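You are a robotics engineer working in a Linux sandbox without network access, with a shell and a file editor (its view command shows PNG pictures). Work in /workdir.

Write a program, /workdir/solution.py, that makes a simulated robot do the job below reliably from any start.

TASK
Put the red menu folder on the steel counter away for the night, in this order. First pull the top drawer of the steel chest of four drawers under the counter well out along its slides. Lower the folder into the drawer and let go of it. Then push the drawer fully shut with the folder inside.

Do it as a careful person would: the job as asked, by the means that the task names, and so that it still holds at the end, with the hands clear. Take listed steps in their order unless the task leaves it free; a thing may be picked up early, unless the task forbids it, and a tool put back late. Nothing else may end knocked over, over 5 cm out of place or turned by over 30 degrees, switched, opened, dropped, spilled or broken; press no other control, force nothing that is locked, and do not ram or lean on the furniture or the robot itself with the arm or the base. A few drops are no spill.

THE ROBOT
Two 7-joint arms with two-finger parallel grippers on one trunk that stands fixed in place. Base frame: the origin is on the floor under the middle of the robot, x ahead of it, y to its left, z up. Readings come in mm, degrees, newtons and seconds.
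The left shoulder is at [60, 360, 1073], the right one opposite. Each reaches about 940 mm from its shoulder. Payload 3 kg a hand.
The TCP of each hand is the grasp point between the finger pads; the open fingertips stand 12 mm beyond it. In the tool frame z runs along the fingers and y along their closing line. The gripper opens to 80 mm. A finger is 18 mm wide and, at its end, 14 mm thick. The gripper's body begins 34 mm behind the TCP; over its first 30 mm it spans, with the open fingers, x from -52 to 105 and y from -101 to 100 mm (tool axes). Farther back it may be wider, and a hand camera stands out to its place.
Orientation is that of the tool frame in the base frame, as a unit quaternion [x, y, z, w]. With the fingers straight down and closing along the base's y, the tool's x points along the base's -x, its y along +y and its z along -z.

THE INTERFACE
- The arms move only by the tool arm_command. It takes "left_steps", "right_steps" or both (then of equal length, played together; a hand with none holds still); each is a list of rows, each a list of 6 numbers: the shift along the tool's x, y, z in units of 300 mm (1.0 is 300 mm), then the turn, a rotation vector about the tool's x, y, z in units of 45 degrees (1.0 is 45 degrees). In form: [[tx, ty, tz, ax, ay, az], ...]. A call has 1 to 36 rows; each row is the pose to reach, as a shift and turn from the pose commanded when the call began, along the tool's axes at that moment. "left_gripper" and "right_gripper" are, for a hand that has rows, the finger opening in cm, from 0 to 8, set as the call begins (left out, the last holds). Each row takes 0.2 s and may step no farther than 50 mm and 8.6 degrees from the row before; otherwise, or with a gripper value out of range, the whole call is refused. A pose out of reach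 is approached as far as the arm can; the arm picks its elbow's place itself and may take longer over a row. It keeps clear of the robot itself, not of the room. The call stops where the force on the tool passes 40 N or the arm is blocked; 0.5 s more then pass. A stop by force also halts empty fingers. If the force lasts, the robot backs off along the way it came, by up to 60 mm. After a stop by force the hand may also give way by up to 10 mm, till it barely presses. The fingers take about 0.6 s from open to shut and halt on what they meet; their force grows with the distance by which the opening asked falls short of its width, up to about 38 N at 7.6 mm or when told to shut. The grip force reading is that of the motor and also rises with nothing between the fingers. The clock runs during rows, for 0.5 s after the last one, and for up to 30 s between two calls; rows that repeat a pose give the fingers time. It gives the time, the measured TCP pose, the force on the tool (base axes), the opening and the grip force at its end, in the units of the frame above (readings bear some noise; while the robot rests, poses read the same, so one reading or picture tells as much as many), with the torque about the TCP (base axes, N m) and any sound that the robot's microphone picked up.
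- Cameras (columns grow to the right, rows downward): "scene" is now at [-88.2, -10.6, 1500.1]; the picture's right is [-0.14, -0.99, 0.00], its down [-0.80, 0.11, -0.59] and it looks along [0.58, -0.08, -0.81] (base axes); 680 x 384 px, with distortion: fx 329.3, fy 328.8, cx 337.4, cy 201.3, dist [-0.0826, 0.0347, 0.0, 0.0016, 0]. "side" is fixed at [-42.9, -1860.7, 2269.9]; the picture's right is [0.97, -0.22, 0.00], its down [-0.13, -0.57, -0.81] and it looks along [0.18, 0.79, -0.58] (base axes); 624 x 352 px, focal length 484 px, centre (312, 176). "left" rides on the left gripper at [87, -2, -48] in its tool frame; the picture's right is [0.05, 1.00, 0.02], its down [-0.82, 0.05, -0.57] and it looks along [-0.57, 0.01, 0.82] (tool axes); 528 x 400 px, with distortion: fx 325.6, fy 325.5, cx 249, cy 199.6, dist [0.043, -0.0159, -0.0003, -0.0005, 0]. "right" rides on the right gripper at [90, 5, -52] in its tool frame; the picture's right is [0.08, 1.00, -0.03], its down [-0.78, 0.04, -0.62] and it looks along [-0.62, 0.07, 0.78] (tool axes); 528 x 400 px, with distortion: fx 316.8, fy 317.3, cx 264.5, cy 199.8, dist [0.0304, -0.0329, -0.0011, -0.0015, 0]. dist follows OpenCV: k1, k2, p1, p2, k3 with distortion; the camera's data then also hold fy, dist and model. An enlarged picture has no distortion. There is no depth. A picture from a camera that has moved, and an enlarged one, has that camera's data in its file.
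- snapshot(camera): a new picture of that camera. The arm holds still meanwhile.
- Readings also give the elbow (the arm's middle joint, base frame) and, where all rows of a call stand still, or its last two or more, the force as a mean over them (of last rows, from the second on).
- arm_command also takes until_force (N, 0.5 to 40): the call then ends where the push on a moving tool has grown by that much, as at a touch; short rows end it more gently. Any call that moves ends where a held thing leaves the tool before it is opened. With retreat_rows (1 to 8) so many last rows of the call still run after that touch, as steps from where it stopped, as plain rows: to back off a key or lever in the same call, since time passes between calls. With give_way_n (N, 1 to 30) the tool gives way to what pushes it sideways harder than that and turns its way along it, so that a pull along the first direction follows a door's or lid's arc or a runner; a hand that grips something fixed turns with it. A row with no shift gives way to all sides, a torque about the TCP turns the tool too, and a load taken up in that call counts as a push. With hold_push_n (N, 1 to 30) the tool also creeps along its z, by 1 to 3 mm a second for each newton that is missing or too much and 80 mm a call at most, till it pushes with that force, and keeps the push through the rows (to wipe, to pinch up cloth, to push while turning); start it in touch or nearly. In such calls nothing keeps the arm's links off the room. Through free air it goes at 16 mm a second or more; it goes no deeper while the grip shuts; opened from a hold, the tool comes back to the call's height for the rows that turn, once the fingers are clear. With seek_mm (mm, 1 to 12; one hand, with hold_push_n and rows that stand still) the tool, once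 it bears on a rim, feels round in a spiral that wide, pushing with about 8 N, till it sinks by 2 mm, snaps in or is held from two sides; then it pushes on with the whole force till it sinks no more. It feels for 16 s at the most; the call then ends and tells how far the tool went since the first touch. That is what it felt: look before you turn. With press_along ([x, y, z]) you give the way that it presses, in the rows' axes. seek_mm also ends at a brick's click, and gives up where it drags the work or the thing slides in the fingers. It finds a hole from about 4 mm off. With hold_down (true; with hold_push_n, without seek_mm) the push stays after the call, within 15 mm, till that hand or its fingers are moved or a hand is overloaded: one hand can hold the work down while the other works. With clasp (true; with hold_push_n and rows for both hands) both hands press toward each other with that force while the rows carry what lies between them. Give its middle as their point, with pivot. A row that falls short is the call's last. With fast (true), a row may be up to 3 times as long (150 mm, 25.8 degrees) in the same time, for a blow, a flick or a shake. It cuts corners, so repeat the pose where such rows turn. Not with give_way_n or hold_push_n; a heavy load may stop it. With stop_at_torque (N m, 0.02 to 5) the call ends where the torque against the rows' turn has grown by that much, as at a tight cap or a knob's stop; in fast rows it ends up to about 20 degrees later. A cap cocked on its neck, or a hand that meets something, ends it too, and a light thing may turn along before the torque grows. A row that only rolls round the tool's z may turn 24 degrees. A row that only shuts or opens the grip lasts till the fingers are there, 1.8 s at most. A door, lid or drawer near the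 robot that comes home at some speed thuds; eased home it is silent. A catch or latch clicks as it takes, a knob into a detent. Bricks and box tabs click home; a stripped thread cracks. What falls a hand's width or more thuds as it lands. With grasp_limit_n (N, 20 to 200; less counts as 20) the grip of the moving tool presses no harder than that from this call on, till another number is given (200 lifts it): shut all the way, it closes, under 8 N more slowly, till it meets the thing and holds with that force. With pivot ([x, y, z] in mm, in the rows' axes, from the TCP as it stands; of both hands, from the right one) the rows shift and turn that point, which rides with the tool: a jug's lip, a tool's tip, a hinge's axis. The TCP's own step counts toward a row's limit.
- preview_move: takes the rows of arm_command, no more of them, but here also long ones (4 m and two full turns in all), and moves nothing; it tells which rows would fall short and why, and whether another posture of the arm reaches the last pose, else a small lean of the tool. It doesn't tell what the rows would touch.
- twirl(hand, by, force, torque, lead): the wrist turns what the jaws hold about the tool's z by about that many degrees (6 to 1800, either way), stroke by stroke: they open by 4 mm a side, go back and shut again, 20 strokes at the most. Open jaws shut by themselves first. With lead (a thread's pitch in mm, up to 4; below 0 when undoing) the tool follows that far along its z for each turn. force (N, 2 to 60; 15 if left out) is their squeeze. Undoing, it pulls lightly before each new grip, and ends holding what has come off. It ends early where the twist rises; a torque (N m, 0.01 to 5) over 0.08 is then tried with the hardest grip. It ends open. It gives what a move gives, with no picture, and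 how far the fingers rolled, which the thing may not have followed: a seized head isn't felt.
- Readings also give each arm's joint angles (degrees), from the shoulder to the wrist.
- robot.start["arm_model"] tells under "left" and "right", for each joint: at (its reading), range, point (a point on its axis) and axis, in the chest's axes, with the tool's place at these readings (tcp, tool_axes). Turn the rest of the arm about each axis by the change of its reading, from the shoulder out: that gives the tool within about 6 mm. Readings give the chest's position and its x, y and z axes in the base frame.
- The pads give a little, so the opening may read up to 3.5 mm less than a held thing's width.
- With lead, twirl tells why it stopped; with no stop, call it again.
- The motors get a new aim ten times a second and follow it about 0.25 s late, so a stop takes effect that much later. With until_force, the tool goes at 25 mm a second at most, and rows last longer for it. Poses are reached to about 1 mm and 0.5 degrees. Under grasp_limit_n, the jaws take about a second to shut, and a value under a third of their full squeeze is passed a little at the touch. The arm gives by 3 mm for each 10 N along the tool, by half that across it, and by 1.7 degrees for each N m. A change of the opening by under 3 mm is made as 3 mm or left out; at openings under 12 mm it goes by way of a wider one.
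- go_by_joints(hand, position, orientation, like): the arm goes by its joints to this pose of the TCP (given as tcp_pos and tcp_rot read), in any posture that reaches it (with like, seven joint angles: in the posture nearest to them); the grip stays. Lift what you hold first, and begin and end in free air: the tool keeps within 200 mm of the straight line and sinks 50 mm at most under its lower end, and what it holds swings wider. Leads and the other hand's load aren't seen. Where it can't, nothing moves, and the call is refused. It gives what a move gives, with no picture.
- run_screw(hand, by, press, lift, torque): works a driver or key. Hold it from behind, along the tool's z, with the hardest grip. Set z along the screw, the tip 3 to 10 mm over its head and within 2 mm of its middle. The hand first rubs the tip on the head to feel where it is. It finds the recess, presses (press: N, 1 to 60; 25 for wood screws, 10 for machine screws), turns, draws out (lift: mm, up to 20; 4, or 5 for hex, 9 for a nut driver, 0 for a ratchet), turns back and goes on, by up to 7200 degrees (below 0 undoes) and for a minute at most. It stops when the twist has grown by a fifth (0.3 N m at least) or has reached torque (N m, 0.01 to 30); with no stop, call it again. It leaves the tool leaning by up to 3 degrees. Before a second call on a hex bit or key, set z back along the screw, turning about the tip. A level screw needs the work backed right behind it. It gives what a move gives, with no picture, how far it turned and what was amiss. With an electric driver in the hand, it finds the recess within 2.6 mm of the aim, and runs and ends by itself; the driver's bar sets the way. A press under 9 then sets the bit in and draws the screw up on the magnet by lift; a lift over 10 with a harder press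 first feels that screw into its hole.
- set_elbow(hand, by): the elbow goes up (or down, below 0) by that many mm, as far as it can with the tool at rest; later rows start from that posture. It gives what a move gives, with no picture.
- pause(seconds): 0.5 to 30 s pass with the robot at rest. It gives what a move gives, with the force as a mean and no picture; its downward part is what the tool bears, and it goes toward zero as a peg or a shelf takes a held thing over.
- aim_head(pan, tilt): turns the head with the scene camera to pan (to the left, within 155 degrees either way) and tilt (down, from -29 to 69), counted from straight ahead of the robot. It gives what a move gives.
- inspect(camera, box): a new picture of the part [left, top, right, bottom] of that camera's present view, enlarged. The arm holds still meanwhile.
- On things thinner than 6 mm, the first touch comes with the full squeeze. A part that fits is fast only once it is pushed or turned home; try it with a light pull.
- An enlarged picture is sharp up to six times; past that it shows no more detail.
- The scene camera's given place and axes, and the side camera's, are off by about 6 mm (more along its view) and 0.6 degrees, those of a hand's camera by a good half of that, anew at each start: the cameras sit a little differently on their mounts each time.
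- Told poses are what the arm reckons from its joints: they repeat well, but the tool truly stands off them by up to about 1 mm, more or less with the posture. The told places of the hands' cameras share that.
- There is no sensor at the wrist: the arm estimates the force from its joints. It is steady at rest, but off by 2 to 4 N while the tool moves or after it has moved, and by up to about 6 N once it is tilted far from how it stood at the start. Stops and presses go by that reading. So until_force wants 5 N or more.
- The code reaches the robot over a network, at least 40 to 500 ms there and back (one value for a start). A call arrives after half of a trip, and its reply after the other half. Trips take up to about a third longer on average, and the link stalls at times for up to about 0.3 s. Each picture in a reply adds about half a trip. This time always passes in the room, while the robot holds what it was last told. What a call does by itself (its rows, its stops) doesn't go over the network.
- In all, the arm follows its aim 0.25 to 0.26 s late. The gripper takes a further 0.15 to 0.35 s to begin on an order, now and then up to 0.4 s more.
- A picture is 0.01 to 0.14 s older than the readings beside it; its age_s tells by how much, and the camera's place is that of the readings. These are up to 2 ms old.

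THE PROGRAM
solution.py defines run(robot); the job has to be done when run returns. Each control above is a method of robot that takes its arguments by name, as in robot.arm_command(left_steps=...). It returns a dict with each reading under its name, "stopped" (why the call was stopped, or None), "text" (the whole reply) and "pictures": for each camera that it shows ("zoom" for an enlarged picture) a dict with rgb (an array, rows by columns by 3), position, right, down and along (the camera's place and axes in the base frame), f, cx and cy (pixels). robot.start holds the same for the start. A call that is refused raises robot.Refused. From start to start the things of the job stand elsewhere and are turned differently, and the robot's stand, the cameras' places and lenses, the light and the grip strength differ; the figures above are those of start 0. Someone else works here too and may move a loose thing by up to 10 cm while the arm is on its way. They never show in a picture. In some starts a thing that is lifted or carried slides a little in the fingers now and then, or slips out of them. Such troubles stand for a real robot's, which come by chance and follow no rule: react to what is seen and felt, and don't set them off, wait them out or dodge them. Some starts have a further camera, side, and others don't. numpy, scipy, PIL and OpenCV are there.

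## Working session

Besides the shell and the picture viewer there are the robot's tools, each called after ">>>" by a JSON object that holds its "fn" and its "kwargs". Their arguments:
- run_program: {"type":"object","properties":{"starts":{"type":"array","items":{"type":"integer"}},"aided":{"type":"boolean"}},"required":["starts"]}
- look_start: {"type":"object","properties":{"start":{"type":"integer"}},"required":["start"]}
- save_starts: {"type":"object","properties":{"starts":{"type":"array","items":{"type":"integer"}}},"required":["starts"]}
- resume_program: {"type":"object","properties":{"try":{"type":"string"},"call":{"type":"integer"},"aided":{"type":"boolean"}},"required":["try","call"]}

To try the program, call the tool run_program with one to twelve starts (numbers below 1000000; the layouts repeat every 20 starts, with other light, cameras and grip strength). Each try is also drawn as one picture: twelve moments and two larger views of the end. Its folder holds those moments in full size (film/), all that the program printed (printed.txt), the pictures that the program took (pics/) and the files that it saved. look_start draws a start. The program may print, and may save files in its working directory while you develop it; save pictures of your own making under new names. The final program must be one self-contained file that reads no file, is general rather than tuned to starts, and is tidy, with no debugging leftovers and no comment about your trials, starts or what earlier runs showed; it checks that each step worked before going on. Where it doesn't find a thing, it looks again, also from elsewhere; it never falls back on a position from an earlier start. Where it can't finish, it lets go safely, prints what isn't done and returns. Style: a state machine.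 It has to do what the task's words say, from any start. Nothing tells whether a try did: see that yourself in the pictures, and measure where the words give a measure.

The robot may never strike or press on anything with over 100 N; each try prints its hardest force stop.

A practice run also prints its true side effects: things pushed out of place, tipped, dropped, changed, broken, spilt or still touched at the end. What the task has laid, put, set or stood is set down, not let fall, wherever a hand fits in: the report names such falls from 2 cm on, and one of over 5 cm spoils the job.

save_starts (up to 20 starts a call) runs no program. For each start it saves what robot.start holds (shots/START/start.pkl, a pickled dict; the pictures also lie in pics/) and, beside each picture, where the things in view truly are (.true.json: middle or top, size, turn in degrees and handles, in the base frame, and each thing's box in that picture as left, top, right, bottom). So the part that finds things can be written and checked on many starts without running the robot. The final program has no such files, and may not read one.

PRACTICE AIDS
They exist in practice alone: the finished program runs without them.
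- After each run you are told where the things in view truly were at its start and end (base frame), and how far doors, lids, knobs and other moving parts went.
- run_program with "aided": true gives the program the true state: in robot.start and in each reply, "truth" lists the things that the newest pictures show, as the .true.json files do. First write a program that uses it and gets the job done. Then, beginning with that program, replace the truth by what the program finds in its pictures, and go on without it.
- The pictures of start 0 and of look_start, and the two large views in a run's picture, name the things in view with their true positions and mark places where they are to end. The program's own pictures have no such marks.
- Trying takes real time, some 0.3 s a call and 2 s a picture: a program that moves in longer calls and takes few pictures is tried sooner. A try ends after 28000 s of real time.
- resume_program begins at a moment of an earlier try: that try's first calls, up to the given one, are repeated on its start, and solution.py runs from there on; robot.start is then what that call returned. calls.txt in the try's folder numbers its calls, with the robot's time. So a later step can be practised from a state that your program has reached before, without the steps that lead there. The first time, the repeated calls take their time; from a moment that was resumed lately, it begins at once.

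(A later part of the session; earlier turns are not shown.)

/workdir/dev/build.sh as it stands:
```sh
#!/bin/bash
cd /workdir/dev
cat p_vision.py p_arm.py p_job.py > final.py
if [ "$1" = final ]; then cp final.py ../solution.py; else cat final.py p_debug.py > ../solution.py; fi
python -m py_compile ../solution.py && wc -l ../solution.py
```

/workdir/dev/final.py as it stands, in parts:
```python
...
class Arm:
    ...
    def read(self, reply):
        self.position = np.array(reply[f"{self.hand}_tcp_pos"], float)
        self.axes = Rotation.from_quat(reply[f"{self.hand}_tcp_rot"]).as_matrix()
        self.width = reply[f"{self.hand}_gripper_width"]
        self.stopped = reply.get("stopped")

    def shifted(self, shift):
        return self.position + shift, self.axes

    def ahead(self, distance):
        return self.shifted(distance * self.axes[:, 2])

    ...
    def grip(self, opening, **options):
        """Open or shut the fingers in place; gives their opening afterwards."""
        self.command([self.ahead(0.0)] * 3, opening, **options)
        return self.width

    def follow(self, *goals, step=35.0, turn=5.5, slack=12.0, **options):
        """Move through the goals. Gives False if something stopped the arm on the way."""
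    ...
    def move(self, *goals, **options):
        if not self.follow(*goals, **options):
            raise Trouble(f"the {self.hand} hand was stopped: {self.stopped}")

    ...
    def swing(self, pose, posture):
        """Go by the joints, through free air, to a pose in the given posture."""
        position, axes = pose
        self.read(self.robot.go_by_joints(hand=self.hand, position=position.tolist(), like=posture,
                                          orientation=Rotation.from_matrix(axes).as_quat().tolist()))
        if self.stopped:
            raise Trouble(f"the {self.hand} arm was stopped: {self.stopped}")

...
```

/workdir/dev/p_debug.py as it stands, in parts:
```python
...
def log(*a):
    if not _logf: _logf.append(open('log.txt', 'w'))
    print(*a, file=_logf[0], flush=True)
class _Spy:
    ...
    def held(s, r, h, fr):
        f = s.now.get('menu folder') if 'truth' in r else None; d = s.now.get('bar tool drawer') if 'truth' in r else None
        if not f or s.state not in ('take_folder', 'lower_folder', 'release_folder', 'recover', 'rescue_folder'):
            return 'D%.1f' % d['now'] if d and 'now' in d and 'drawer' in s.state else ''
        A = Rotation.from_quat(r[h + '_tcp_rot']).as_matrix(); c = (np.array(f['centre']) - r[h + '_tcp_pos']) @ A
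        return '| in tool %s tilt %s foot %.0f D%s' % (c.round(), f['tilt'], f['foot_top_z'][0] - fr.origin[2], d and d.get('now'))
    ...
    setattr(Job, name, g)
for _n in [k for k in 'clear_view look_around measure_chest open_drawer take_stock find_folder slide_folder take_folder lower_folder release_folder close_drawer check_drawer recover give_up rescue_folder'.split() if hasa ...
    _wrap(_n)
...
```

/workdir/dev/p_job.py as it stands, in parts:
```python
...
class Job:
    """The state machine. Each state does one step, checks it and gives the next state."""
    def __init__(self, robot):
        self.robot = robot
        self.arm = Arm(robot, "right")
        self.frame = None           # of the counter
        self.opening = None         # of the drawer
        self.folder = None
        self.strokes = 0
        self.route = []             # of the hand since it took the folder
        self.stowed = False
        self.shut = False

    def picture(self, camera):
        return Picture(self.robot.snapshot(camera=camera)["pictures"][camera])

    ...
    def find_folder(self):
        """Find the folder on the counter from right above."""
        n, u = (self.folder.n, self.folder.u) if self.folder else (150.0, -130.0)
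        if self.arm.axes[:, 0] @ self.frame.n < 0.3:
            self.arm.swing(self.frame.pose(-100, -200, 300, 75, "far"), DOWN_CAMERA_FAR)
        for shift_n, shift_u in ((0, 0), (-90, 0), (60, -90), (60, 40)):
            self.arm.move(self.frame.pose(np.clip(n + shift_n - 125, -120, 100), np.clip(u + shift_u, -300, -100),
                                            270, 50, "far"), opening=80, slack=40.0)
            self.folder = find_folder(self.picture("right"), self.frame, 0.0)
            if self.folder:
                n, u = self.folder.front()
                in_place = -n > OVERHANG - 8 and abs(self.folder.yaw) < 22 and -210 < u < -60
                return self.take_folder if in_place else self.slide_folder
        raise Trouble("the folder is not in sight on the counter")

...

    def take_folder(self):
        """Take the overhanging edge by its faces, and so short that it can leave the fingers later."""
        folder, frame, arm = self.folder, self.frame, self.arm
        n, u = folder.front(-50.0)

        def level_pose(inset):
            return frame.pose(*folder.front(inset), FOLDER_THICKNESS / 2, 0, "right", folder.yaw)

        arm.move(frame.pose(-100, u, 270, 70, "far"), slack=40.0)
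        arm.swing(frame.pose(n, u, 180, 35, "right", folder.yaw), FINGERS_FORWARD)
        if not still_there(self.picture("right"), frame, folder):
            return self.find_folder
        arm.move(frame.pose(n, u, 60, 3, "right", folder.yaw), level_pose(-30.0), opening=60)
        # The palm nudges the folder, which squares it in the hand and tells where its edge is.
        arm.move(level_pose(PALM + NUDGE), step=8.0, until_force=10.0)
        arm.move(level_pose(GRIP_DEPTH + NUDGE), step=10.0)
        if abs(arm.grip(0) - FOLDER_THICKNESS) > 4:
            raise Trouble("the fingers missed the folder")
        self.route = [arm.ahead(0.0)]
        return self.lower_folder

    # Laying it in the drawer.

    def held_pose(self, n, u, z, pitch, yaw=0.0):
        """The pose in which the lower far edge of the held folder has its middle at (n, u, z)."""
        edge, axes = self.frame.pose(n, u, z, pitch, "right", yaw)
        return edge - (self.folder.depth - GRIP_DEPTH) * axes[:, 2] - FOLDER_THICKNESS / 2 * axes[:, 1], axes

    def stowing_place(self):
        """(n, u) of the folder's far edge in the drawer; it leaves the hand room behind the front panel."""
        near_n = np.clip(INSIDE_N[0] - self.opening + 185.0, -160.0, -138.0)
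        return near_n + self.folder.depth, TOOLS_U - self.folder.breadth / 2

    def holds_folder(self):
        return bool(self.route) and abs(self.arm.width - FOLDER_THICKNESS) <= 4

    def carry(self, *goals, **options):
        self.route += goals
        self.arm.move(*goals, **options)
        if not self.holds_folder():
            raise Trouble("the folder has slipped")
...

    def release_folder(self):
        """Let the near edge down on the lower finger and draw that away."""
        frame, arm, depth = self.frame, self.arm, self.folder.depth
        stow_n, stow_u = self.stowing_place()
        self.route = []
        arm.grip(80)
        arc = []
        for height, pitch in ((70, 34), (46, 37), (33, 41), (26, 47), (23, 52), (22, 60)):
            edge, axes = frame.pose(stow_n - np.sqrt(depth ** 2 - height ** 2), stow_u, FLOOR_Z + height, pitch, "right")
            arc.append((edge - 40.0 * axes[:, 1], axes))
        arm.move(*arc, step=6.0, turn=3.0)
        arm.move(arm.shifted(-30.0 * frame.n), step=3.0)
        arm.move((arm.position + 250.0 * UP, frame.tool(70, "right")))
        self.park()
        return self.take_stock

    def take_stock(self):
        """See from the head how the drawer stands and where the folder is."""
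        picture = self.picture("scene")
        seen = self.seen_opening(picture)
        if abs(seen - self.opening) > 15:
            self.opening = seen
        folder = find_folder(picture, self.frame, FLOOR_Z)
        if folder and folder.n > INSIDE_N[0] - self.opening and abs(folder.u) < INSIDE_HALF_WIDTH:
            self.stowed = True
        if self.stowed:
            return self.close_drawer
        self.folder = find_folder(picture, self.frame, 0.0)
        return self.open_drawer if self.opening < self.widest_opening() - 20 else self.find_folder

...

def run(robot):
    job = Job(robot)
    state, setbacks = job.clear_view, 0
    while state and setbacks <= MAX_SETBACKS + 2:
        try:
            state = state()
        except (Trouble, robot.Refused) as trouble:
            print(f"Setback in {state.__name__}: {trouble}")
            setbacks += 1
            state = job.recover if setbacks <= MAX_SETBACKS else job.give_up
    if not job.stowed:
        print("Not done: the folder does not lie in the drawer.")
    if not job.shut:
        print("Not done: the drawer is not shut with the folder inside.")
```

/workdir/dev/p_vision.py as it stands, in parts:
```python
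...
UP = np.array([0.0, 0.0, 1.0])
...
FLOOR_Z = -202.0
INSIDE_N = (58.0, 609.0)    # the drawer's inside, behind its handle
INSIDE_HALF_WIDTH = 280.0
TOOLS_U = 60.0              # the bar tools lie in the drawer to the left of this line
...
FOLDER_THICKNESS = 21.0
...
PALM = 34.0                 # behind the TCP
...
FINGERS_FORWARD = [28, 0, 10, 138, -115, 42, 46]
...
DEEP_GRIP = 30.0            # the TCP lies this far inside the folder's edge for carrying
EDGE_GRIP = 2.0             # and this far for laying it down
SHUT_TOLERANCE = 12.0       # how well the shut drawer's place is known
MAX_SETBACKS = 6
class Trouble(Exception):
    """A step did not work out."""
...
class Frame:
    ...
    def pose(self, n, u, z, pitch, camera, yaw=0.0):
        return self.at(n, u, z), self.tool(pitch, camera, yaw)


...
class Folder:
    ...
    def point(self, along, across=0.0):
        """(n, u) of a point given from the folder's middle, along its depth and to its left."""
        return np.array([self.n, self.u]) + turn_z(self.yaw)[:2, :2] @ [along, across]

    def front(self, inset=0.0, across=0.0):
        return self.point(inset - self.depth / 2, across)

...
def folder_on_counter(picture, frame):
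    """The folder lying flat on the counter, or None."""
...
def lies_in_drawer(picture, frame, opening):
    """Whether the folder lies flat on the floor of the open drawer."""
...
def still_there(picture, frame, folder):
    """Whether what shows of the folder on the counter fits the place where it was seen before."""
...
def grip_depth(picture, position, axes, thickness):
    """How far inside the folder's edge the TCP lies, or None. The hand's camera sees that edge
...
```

```bash
cd /workdir/dev; python - <<'E'
s=open('p_job.py').read()
a=s.index('    def take_folder(self):'); b=s.index('    def release_folder(self):')
s=s[:a]+'''    def take_folder(self):
        """Take the overhanging edge by its faces."""
        folder, frame, arm = self.folder, self.frame, self.arm
        n, u = folder.front(-50.0)

        def level_pose(inset):
            return frame.pose(*folder.front(inset), FOLDER_THICKNESS / 2, 0, "right", folder.yaw)

        arm.move(frame.pose(-100, u, 270, 70, "far"), slack=40.0)
        arm.swing(frame.pose(n, u, 180, 35, "right", folder.yaw), FINGERS_FORWARD)
        if not still_there(self.picture("right"), frame, folder):
            return self.find_folder
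        arm.move(frame.pose(n, u, 60, 3, "right", folder.yaw), level_pose(-30.0), opening=60)
        arm.follow(level_pose(DEEP_GRIP), step=8.0, until_force=10.0)
        if abs(arm.grip(0) - FOLDER_THICKNESS) > 4:
            raise Trouble("the fingers missed the folder")
        self.thickness = arm.width
        if self.look_at_grip() < DEEP_GRIP / 2:
            raise Trouble("the fingers have too little of the folder")
        self.route = [arm.ahead(0.0)]
        return self.lower_folder

    # Laying it in the drawer.

    def look_at_grip(self):
        self.grip_depth = grip_depth(self.picture("right"), self.arm.position, self.arm.axes, self.thickness)
        if self.grip_depth is None or not -10 < self.grip_depth < PALM + 6:
            raise Trouble("the folder's edge does not show between the fingers")
        return self.grip_depth

    def held_pose(self, n, u, z, pitch, yaw=0.0):
        """The pose in which the lower far edge of the held folder has its middle at (n, u, z)."""
        edge, axes = self.frame.pose(n, u, z, pitch, "right", yaw)
        return edge - (self.folder.depth - self.grip_depth) * axes[:, 2] - self.thickness / 2 * axes[:, 1], axes

    def stowing_place(self):
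        """(n, u) of the folder's far edge in the drawer; it leaves the hand room behind the front panel."""
        near_n = np.clip(INSIDE_N[0] - self.opening + 185.0, -160.0, -138.0)
        return near_n + self.folder.depth, TOOLS_U - self.folder.breadth / 2

    def holds_folder(self):
        return bool(self.route) and abs(self.arm.width - self.thickness) < 3

    def carry(self, *goals):
        self.route += goals
        self.arm.move(*goals, step=30.0)
        if not self.holds_folder():
            raise Trouble("the folder has slipped out")

    def set_down(self, *goals):
        self.route += goals
        self.arm.follow(*goals, step=5.0, until_force=10.0)
        if not self.holds_folder():
            raise Trouble("the folder has slipped out")
        if np.linalg.norm(self.arm.position - goals[-1][0]) > 15:
            raise Trouble("something is in the folder's way")

    def lower_folder(self):
        """Bring the folder off the counter, keeping it low, until its far edge is on the drawer's floor."""
        folder = self.folder
        far_n, far_u = folder.point(folder.depth / 2)
        edge_u = far_u - (far_n - 35.0) * np.tan(np.radians(folder.yaw))
        _, u = self.stowing_place()
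        self.carry(self.arm.shifted(12.0 * UP),
                   self.held_pose((far_n + 35) / 2, (far_u + edge_u) / 2, 12, 14, folder.yaw),
                   self.held_pose(35, edge_u, 12, 30, folder.yaw),
                   self.held_pose(LANDING_N, u, 10, 40),
                   self.held_pose(LANDING_N, u, FLOOR_Z + 15, LANDING_PITCH))
        self.set_down(self.held_pose(LANDING_N, u, FLOOR_Z, LANDING_PITCH))
        return self.shorten_grip

    def shorten_grip(self):
        """Slide the loosened fingers back to the folder's very edge, so that it can leave them later."""
        arm = self.arm
        arm.grip(self.thickness + 7.0)
        for _ in range(3):
            excess = self.look_at_grip() - EDGE_GRIP
            if abs(excess) < 3:
                break
            arm.move(arm.ahead(-excess), step=4.0)
        arm.grip(0)
        if abs(excess) >= 3 or not self.holds_folder():
            raise Trouble("the fingers did not get the folder's edge")
        return self.lay_folder

    def lay_folder(self):
        """Move the far edge in under the counter while the near edge comes down."""
        n, u = self.stowing_place()
        pitch = np.interp(self.folder.depth, [200.0, 280.0], [33.0, 27.0])
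        # The far edge stays off the floor on its way in, or it would take the drawer along.
        self.carry(self.held_pose(LANDING_N, u, FLOOR_Z + 15, LANDING_PITCH),
                   self.held_pose(n - 30, u, FLOOR_Z + 18, pitch + 4))
        self.set_down(self.held_pose(n, u, FLOOR_Z + 10, pitch), self.held_pose(n, u, FLOOR_Z, pitch))
        return self.release_folder

'''+s[b:]
s=s.replace('''        folder = find_folder(picture, self.frame, FLOOR_Z)
        if folder and folder.n > INSIDE_N[0] - self.opening and abs(folder.u) < INSIDE_HALF_WIDTH:
            self.stowed = True
''','''        self.stowed = self.stowed or lies_in_drawer(picture, self.frame, seen)
''')
s=s.replace('find_folder(picture, self.frame, 0.0)','folder_on_counter(picture, self.frame)').replace('find_folder(self.picture("right"), self.frame, 0.0)','folder_on_counter(self.picture("right"), self.frame)')
s=s.replace('''        self.route = []             # of''','''        self.thickness = None       # of the folder, as the fingers found it
        self.grip_depth = None
        self.route = []             # of''')
open('p_job.py','w').write(s)
v=open('p_vision.py').read()
v=v.replace('''SHUT_TOLERANCE =''','''LANDING_N = -32.0           # its far edge goes down here, clear of the counter
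LANDING_PITCH = 50.0        # so steep that it stays put while the fingers slide along it
SHUT_TOLERANCE =''')
open('p_vision.py','w').write(v)
d=open('p_debug.py').read()
d=d.replace("lower_folder release_folder close","lower_folder shorten_grip lay_folder release_folder close").replace("'release_folder', 'recover'","'shorten_grip', 'lay_folder', 'release_folder', 'recover'")
d=d.replace("def run(robot):","""_lg = Job.look_at_grip
def _lg2(self):
    try: return _lg(self)
    finally: log('  => grip depth', self.grip_depth)
Job.look_at_grip = _lg2
def run(robot):""")
open('p_debug.py','w').write(d)
E
./build.sh
```

```text
958 ../solution.py
```

>>> {"fn": "run_program", "kwargs": {"starts": [2,3,15,23,35,43,9,49], "aided": true}}

```text
start 2: the program ran to its end; ended at 161 s after 78 calls; force stops 1, the hardest at 40 N; side effects: none; picture: runs/037_start2/film.png
truly, at the start (base frame, mm): bar tool drawer middle [886.0, -46.0, 708.0], slid to 0.0 (shut 0.0, open 484.0); menu folder middle [859.0, -192.0, 874.0], turned -18.0 degrees; polisher's switch middle [707.0, 80.0, 906.0], turned to -0.0 degrees (shut 0.0, open 50.0); polishing brush middle [832.0, 83.0, 1037.0], turned to 0.0 degrees (shut 0.0, open 360.0); beer glass middle [746.0, -599.0, 939.0], turned 152.0 degrees; glasswasher power switch middle [708.0, -428.0, 771.0], turned to 50.0 degrees (shut 0.0, open 50.0); highball glass middle [842.0, -451.0, 936.0], turned -147.0 degrees; glasswasher programme dial middle [715.0, -528.0, 764.0], turned to -0.0 degrees (shut 0.0, open 90.0)
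truly, at the end (base frame, mm): bar tool drawer middle [886.0, -46.0, 708.0], slid to 0.0 (shut 0.0, open 484.0); menu folder middle [1059.0, -91.0, 671.0], turned 2.0 degrees
truly, parts that move: bar tool drawer slides from 0 (shut) to 484 (open) mm: 0 at the start, 0 to 398.9 on the way, 0 at the end; polisher's switch turns from 0 (shut) to 50 (open) degrees: -0 at the start, -0 to -0 on the way, -0 at the end; polishing brush turns from 0 (shut) to 360 (open) degrees: 0 at the start, 0 to 0 on the way, 0 at the end; glasswasher power switch turns from 0 (shut) to 50 (open) degrees: 50 at the start, 50 to 50 on the way, 50 at the end; glasswasher programme dial turns from 0 (shut) to 90 (open) degrees: -0 at the start, -0 to -0 on the way, -0 at the end; coaster drawer slides from 0 (shut) to 484 (open) mm: 0 at the start, 0 to 0 on the way, 0 at the end; cloth drawer slides from 0 (shut) to 484 (open) mm: 0 at the start, 0 to 0 on the way, 0 at the end; lid of the olive well turns from 0 (shut) to 95 (open) degrees: -0 at the start, -0 to -0 on the way, -0 at the end

start 3: the program ran to its end; ended at 166 s after 79 calls; force stops 0; side effects: none; picture: runs/037_start3/film.png
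truly, at the start (base frame, mm): bar tool drawer middle [854.0, 28.0, 704.0], slid to 31.9 (shut 0.0, open 484.0); menu folder middle [921.0, -130.0, 870.0], turned 109.0 degrees; polisher's switch middle [695.0, 140.0, 903.0], turned to -0.0 degrees (shut 0.0, open 50.0); highball glass middle [768.0, -338.0, 932.0], turned -65.0 degrees; polishing brush middle [820.0, 155.0, 1034.0], turned to 0.0 degrees (shut 0.0, open 360.0); beer glass middle [843.0, -505.0, 935.0], turned 106.0 degrees; glasswasher power switch middle [743.0, -365.0, 767.0], turned to 50.0 degrees (shut 0.0, open 50.0)
truly, at the end (base frame, mm): bar tool drawer middle [886.0, 31.0, 704.0], slid to 0.0 (shut 0.0, open 484.0); menu folder middle [1026.0, -39.0, 668.0], turned 97.0 degrees
truly, parts that move: bar tool drawer slides from 0 (shut) to 484 (open) mm: 31.9 at the start, -0 to 402.8 on the way, 0 at the end; polisher's switch turns from 0 (shut) to 50 (open) degrees: -0 at the start, -0 to -0 on the way, -0 at the end; polishing brush turns from 0 (shut) to 360 (open) degrees: 0 at the start, 0 to 0 on the way, 0 at the end; glasswasher power switch turns from 0 (shut) to 50 (open) degrees: 50 at the start, 50 to 50 on the way, 50 at the end; glasswasher programme dial turns from 0 (shut) to 90 (open) degrees: -0 at the start, -0 to -0 on the way, -0 at the end; coaster drawer slides from 0 (shut) to 484 (open) mm: 0 at the start, 0 to 0 on the way, 0 at the end; lid of the olive well turns from 0 (shut) to 95 (open) degrees: -0 at the start, -0 to -0 on the way, -0 at the end; lid of the cherry well turns from 0 (shut) to 95 (open) degrees: -0 at the start, -0 to -0 on the way, -0 at the end

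start 15: the program ran to its end; ended at 157 s after 78 calls; force stops 0; side effects: none; picture: runs/037_start15/film.png
truly, at the start (base frame, mm): bar tool drawer middle [992.0, -11.0, 701.0], slid to 0.0 (shut 0.0, open 484.0); menu folder middle [895.0, -156.0, 868.0], turned -19.0 degrees; polisher's switch middle [827.0, 134.0, 900.0], turned to -0.0 degrees (shut 0.0, open 50.0); highball glass middle [890.0, -327.0, 930.0], turned -143.0 degrees; polishing brush middle [952.0, 123.0, 1031.0], turned to 0.0 degrees (shut 0.0, open 360.0); glasswasher power switch middle [773.0, -371.0, 764.0], turned to 50.0 degrees (shut 0.0, open 50.0); beer glass middle [922.0, -458.0, 932.0], turned 167.0 degrees
truly, at the end (base frame, mm): bar tool drawer middle [992.0, -11.0, 701.0], slid to -0.0 (shut 0.0, open 484.0); menu folder middle [1156.0, -67.0, 665.0], turned -5.0 degrees
truly, parts that move: bar tool drawer slides from 0 (shut) to 484 (open) mm: 0 at the start, 0 to 401 on the way, -0 at the end; polisher's switch turns from 0 (shut) to 50 (open) degrees: -0 at the start, -0 to -0 on the way, -0 at the end; polishing brush turns from 0 (shut) to 360 (open) degrees: 0 at the start, 0 to 0 on the way, 0 at the end; glasswasher power switch turns from 0 (shut) to 50 (open) degrees: 50 at the start, 50 to 50 on the way, 50 at the end; coaster drawer slides from 0 (shut) to 484 (open) mm: 0 at the start, 0 to 0 on the way, 0 at the end; cloth drawer slides from 0 (shut) to 484 (open) mm: 0 at the start, 0 to 0 on the way, 0 at the end; lid of the olive well turns from 0 (shut) to 95 (open) degrees: -0 at the start, -0 to -0 on the way, -0 at the end; lid of the cherry well turns from 0 (shut) to 95 (open) degrees: -0 at the start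, -0 to -0 on the way, -0 at the end

start 23: the program ran to its end; ended at 170 s after 79 calls; force stops 0; side effects: none; picture: runs/037_start23/film.png
truly, at the start (base frame, mm): bar tool drawer middle [854.0, 28.0, 704.0], slid to 31.9 (shut 0.0, open 484.0); menu folder middle [921.0, -130.0, 870.0], turned 109.0 degrees; polishing brush middle [820.0, 155.0, 1034.0], turned to 0.0 degrees (shut 0.0, open 360.0); polisher's switch middle [695.0, 141.0, 903.0], turned to -0.0 degrees (shut 0.0, open 50.0); highball glass middle [769.0, -337.0, 932.0], turned -65.0 degrees
truly, at the end (base frame, mm): bar tool drawer middle [886.0, 31.0, 704.0], slid to 0.0 (shut 0.0, open 484.0); menu folder middle [993.0, -42.0, 668.0], turned 96.0 degrees
truly, parts that move: bar tool drawer slides from 0 (shut) to 484 (open) mm: 31.9 at the start, -0 to 396.5 on the way, 0 at the end; polishing brush turns from 0 (shut) to 360 (open) degrees: 0 at the start, 0 to 0 on the way, 0 at the end; polisher's switch turns from 0 (shut) to 50 (open) degrees: -0 at the start, -0 to -0 on the way, -0 at the end; glasswasher power switch turns from 0 (shut) to 50 (open) degrees: 50 at the start, 50 to 50 on the way, 50 at the end; glasswasher programme dial turns from 0 (shut) to 90 (open) degrees: -0 at the start, -0 to -0 on the way, -0 at the end; coaster drawer slides from 0 (shut) to 484 (open) mm: 0 at the start, 0 to 0 on the way, 0 at the end; lid of the olive well turns from 0 (shut) to 95 (open) degrees: -0 at the start, -0 to -0 on the way, -0 at the end; lid of the cherry well turns from 0 (shut) to 95 (open) degrees: -0 at the start, -0 to -0 on the way, -0 at the end

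start 35: the program ran to its end; ended at 268 s after 137 calls; force stops 0; side effects: none; picture: runs/037_start35/film.png
truly, at the start (base frame, mm): bar tool drawer middle [992.0, -11.0, 701.0], slid to 0.0 (shut 0.0, open 484.0); menu folder middle [895.0, -156.0, 868.0], turned -19.0 degrees; polisher's switch middle [827.0, 134.0, 900.0], turned to -0.0 degrees (shut 0.0, open 50.0); highball glass middle [890.0, -327.0, 930.0], turned -143.0 degrees; glasswasher power switch middle [773.0, -371.0, 764.0], turned to 50.0 degrees (shut 0.0, open 50.0); polishing brush middle [952.0, 123.0, 1031.0], turned to 0.0 degrees (shut 0.0, open 360.0)
truly, at the end (base frame, mm): bar tool drawer middle [594.0, 24.0, 701.0], slid to 399.3 (shut 0.0, open 484.0); menu folder middle [833.0, -150.0, 868.0], turned -7.0 degrees; bar tool drawer top [707.0, 14.0, 654.0], turned -95.0 degrees
truly, parts that move: bar tool drawer slides from 0 (shut) to 484 (open) mm: 0 at the start, 0 to 399.4 on the way, 399.3 at the end; polisher's switch turns from 0 (shut) to 50 (open) degrees: -0 at the start, -0 to -0 on the way, -0 at the end; glasswasher power switch turns from 0 (shut) to 50 (open) degrees: 50 at the start, 50 to 50 on the way, 50 at the end; polishing brush turns from 0 (shut) to 360 (open) degrees: 0 at the start, 0 to 0 on the way, 0 at the end; glasswasher programme dial turns from 0 (shut) to 90 (open) degrees: -0 at the start, -0 to -0 on the way, -0 at the end; coaster drawer slides from 0 (shut) to 484 (open) mm: 0 at the start, 0 to 0 on the way, 0 at the end; cloth drawer slides from 0 (shut) to 484 (open) mm: 0 at the start, 0 to 0 on the way, 0 at the end; lid of the olive well turns from 0 (shut) to 95 (open) degrees: -0 at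 the start, -0 to -0 on the way, -0 at the end
Setback in take_folder: the folder's edge does not show between the fingers
Setback in take_folder: the folder's edge does not show between the fingers
Setback in take_folder: the folder's edge does not show between the fingers
Setback in take_folder: the folder's edge does not show between the fingers
Setback in take_folder: the folder's edge does not show between the fingers
Setback in take_folder: the folder's edge does not show between the fingers
Setback in take_folder: the folder's edge does not show between the fingers
Not done: the folder does not lie in the drawer.
Not done: the drawer is not shut with the folder inside.

start 43: the program ran to its end; ended at 289 s after 130 calls; force stops 0; side effects: none; picture: runs/037_start43/film.png
truly, at the start (base frame, mm): bar tool drawer middle [854.0, 28.0, 704.0], slid to 31.9 (shut 0.0, open 484.0); menu folder middle [921.0, -130.0, 870.0], turned 109.0 degrees; polishing brush middle [820.0, 155.0, 1034.0], turned to 0.0 degrees (shut 0.0, open 360.0); polisher's switch middle [695.0, 141.0, 903.0], turned to -0.0 degrees (shut 0.0, open 50.0); highball glass middle [769.0, -337.0, 932.0], turned -65.0 degrees; glasswasher power switch middle [743.0, -365.0, 767.0], turned to 50.0 degrees (shut 0.0, open 50.0); beer glass middle [843.0, -505.0, 935.0], turned 106.0 degrees
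truly, at the end (base frame, mm): bar tool drawer middle [886.0, 31.0, 704.0], slid to -0.0 (shut 0.0, open 484.0); menu folder middle [1023.0, -25.0, 668.0], turned 97.0 degrees
truly, parts that move: bar tool drawer slides from 0 (shut) to 484 (open) mm: 31.9 at the start, -0 to 400.6 on the way, -0 at the end; polishing brush turns from 0 (shut) to 360 (open) degrees: 0 at the start, 0 to 0 on the way, 0 at the end; polisher's switch turns from 0 (shut) to 50 (open) degrees: -0 at the start, -0 to -0 on the way, -0 at the end; glasswasher power switch turns from 0 (shut) to 50 (open) degrees: 50 at the start, 50 to 50 on the way, 50 at the end; glasswasher programme dial turns from 0 (shut) to 90 (open) degrees: -0 at the start, -0 to -0 on the way, -0 at the end; coaster drawer slides from 0 (shut) to 484 (open) mm: 0 at the start, 0 to 0 on the way, 0 at the end; lid of the olive well turns from 0 (shut) to 95 (open) degrees: -0 at the start, -0 to -0 on the way, -0 at the end; lid of the cherry well turns from 0 (shut) to 95 (open) degrees: -0 at the start, -0 to -0 on the way, -0 at the end

start 9: the program ran to its end; ended at 188 s after 78 calls; force stops 0; side effects: none; picture: runs/037_start9/film.png
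truly, at the start (base frame, mm): bar tool drawer middle [758.0, -123.0, 702.0], slid to 61.3 (shut 0.0, open 484.0); menu folder middle [701.0, -254.0, 869.0], turned 152.0 degrees; highball glass middle [469.0, -293.0, 931.0], turned -130.0 degrees; beer glass middle [374.0, -427.0, 933.0], turned 65.0 degrees; tumbler middle [547.0, -430.0, 911.0], turned 95.0 degrees; polisher's switch middle [763.0, 51.0, 901.0], turned to -0.0 degrees (shut 0.0, open 50.0); glasswasher power switch middle [408.0, -313.0, 765.0], turned to 50.0 degrees (shut 0.0, open 50.0); polishing brush middle [854.0, -35.0, 1032.0], turned to 0.0 degrees (shut 0.0, open 360.0); glasswasher programme dial middle [344.0, -390.0, 758.0], turned to -0.0 degrees (shut 0.0, open 90.0); orange middle [271.0, -538.0, 893.0], turned 93.0 degrees
truly, at the end (base frame, mm): bar tool drawer middle [803.0, -165.0, 702.0], slid to -0.0 (shut 0.0, open 484.0); menu folder middle [862.0, -302.0, 666.0], turned 137.0 degrees; beer glass middle [374.0, -427.0, 933.0], turned 65.0 degrees; highball glass middle [469.0, -293.0, 931.0], turned -130.0 degrees; tumbler middle [547.0, -430.0, 911.0], turned 95.0 degrees; orange middle [271.0, -538.0, 893.0], turned 93.0 degrees; orange middle [348.0, -603.0, 893.0], turned 91.0 degrees; orange middle [406.0, -728.0, 893.0], turned -10.0 degrees
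truly, parts that move: bar tool drawer slides from 0 (shut) to 484 (open) mm: 61.3 at the start, -0 to 346.9 on the way, -0 at the end; polisher's switch turns from 0 (shut) to 50 (open) degrees: -0 at the start, -0 to -0 on the way, -0 at the end; glasswasher power switch turns from 0 (shut) to 50 (open) degrees: 50 at the start, 50 to 50 on the way, 50 at the end; polishing brush turns from 0 (shut) to 360 (open) degrees: 0 at the start, 0 to 0 on the way, 0 at the end; glasswasher programme dial turns from 0 (shut) to 90 (open) degrees: -0 at the start, -0 to -0 on the way, -0 at the end; coaster drawer slides from 0 (shut) to 484 (open) mm: 0 at the start, 0 to 0 on the way, 0 at the end; lid of the olive well turns from 0 (shut) to 95 (open) degrees: -0 at the start, -0 to -0 on the way, -0 at the end; lid of the cherry well turns from 0 (shut) to 95 (open) degrees: -0 at the start, -0 to -0 on the way, -0 at the end

start 49: the program did not end by itself; ended at 19629 s after 8090 calls; force stops 0; side effects: none; picture: runs/037_start49/film.png
truly, at the start (base frame, mm): bar tool drawer middle [758.0, -123.0, 702.0], slid to 61.3 (shut 0.0, open 484.0); menu folder middle [701.0, -254.0, 869.0], turned 152.0 degrees; highball glass middle [469.0, -293.0, 931.0], turned -130.0 degrees; tumbler middle [547.0, -430.0, 911.0], turned 95.0 degrees; polishing brush middle [854.0, -35.0, 1032.0], turned to 0.0 degrees (shut 0.0, open 360.0); vinegar bottle middle [909.0, -415.0, 1209.0], turned 27.0 degrees; beer glass middle [374.0, -427.0, 933.0], turned 65.0 degrees; polisher's switch middle [763.0, 51.0, 901.0], turned to -0.0 degrees (shut 0.0, open 50.0); lid of the cherry well middle [823.0, -498.0, 921.0], turned to -0.0 degrees (shut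 0.0, open 95.0); lid of the olive well middle [891.0, -425.0, 921.0], turned to -0.0 degrees (shut 0.0, open 95.0); olive middle [875.0, -432.0, 873.0], turned 91.0 degrees; olive oil bottle middle [992.0, -342.0, 1209.0], turned 27.0 degrees; lid of the onion well middle [754.0, -571.0, 921.0], turned to -0.0 degrees (shut 0.0, open 95.0); glasswasher power switch middle [408.0, -313.0, 765.0], turned to 50.0 degrees (shut 0.0, open 50.0); cherry middle [848.0, -512.0, 873.0], turned -61.0 degrees; olive middle [914.0, -438.0, 873.0], turned -155.0 degrees
truly, at the end (base frame, mm): bar tool drawer middle [541.0, 79.0, 702.0], slid to 358.2 (shut 0.0, open 484.0); menu folder middle [592.0, -156.0, 869.0], turned 139.0 degrees; bar tool drawer top [624.0, 2.0, 655.0], turned -133.0 degrees; highball glass middle [469.0, -293.0, 931.0], turned -130.0 degrees; polisher's switch middle [763.0, 51.0, 901.0], turned to -0.0 degrees (shut 0.0, open 50.0); polishing brush middle [854.0, -35.0, 1032.0], turned to 0.0 degrees (shut 0.0, open 360.0); beer glass middle [374.0, -427.0, 933.0], turned 65.0 degrees; tumbler middle [547.0, -430.0, 911.0], turned 95.0 degrees
truly, parts that move: bar tool drawer slides from 0 (shut) to 484 (open) mm: 61.3 at the start, 60.9 to 358.2 on the way, 358.2 at the end; polishing brush turns from 0 (shut) to 360 (open) degrees: 0 at the start, 0 to 0 on the way, 0 at the end; polisher's switch turns from 0 (shut) to 50 (open) degrees: -0 at the start, -0 to -0 on the way, -0 at the end; lid of the cherry well turns from 0 (shut) to 95 (open) degrees: -0 at the start, -0 to -0 on the way, -0 at the end; lid of the olive well turns from 0 (shut) to 95 (open) degrees: -0 at the start, -0 to -0 on the way, -0 at the end; lid of the onion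 well turns from 0 (shut) to 95 (open) degrees: -0 at the start, -0 to -0 on the way, -0 at the end; glasswasher power switch turns from 0 (shut) to 50 (open) degrees: 50 at the start, 50 to 50 on the way, 50 at the end; glasswasher programme dial turns from 0 (shut) to 90 (open) degrees: -0 at the start, -0 to -0 on the way, -0 at the end
```

```bash
cd /workdir; df -h /workdir | tail -1; du -sh runs/037_start49; sed -n 40,62p runs/037_start49/log.txt | sed -e 's/q \[[^]]*\]//' | cut -c1-170; grep -c STATE runs/037_start43/log.txt; grep STATE runs/037_start43/log.txt | cut -c7- | tr '\n' ' '; grep "grip depth" runs/037_start{2,3,15,23,35,43,9}/log.txt | sed 's/runs.037_start//; s/.log.txt:  => grip depth//' | cut -c1-9 | tr '\n' ';'; ls runs/037_start49/pics | grep right.png | head -12 | tr '\n' ' '
```

```text
/dev/vda        252G  2.7G   79G   4% /
682M	runs/037_start49
STATE slide_folder
   28 t68 R  6 [ 180.5 -157.6  112.9] pitch 75 F [-0.6  0.7  0. ] w 80.0 g 0.0     
   29 snapshot {'camera': 'right'}  folder [ 212.1 -134.7   11.4] yaw 15 tilt 0 size [279.0, 206.0, 22.0] drawer 358.2
   30 t70 R  2 [ 182.1 -156.7   47.2] pitch 75 F [0.1 0.5 1.3] w 80.0 g 0.0     
   31 t73 R 14 [ 181.2 -156.8   36.6] pitch 75 F [0.6 1.5 0.9] w 80.0 g 0.1  {'until_force': 6.0} row 12 (right hand): the force on the tool changed by as much as was ask
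   32 t75 R  3 [ 181.4 -156.7   36.6] pitch 75 F [-0.7 -0.5  9. ] w 80.0 g 0.6  {'hold_push_n': 10.0}   
   33 t82 R 31 [  29.  -152.3   36.4] pitch 75 F [2.9 3.1 9.4] w 80.0 g 0.1  {'hold_push_n': 10.0}   
   34 t84 R  3 [  27.9 -152.6  132.6] pitch 75 F [ 0.2  2.1 -1.4] w 80.0 g 0.0     
STATE find_folder
   35 t86 R  5 [ -59.1 -133.5  271.7] pitch 50 F [ 2.4  0.8 -0.8] w 80.0 g 0.1  {'right_gripper': 8.0}   
   36 snapshot {'camera': 'right'}  folder [  65.6 -137.4   11.4] yaw 2 tilt 0 size [279.0, 206.0, 22.0] drawer 358.2
  => folder [  71.6 -140.2] yaw 2.0 size 282.8 207.7
STATE take_folder
   37 t88 R  4 [-107.8 -147.4  271.5] pitch 70 F [-0.3  0.9 -1.8] w 80.0 g 0.0     | in tool [ 73. -10. 304.] tilt 0 foot 0 D358.2
   38 go_by_joints   folder [  65.6 -137.4   11.4] yaw 2 tilt 0 size [279.0, 206.0, 22.0] drawer 358.2
   39 snapshot {'camera': 'right'}  folder [  65.6 -137.4   11.4] yaw 2 tilt 0 size [279.0, 206.0, 22.0] drawer 358.2
STATE find_folder
   40 go_by_joints   folder [  65.6 -137.4   11.4] yaw 2 tilt 0 size [279.0, 206.0, 22.0] drawer 358.2
   41 t100 R  5 [ -53.6 -141.3  271.7] pitch 50 F [-0.7  1.  -0.9] w 80.0 g 0.0  {'right_gripper': 8.0}   
   42 snapshot {'camera': 'right'}  folder [  65.6 -137.4   11.4] yaw 2 tilt 0 size [279.0, 206.0, 22.0] drawer 358.2
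  => folder [  71.3 -140. ] yaw 2.0 size 282.6 207.6
STATE take_folder
   43 t103 R  4 [-107.4 -146.4  271.9] pitch 70 F [ 2.3  0.5 -0.4] w 80.0 g 0.1     | in tool [ 73.  -7. 304.] tilt 0 foot 0 D358.2
32
clear_view look_around measure_chest open_drawer take_stock find_folder slide_folder find_folder slide_folder find_folder take_folder find_folder take_folder find_folder take_folder find_folder take_folder find_folder take_folder find_folder take_folder find_folder take_folder find_folder take_folder lower_folder shorten_grip lay_folder release_folder take_stock close_drawer check_drawer 2 29.8383;2 29.4239;2 1.80584;3 34.6974;3 34.1663;3 1.41544;15 30.214;15 30.179;15 1.4256;23 26.925;23 25.614;23 1.9349;35 None;35 None;35 None;35 None;35 None;35 None;35 None;43 28.533;43 26.899;43 1.2131;9 31.3704;9 30.5782;9 0.90790;000_right.png 009_right.png 011_right.png 036_right.png 038_right.png 048_right.png 052_right.png 056_right.png 060_right.png 064_right.png 068_right.png 072_right.png 
```

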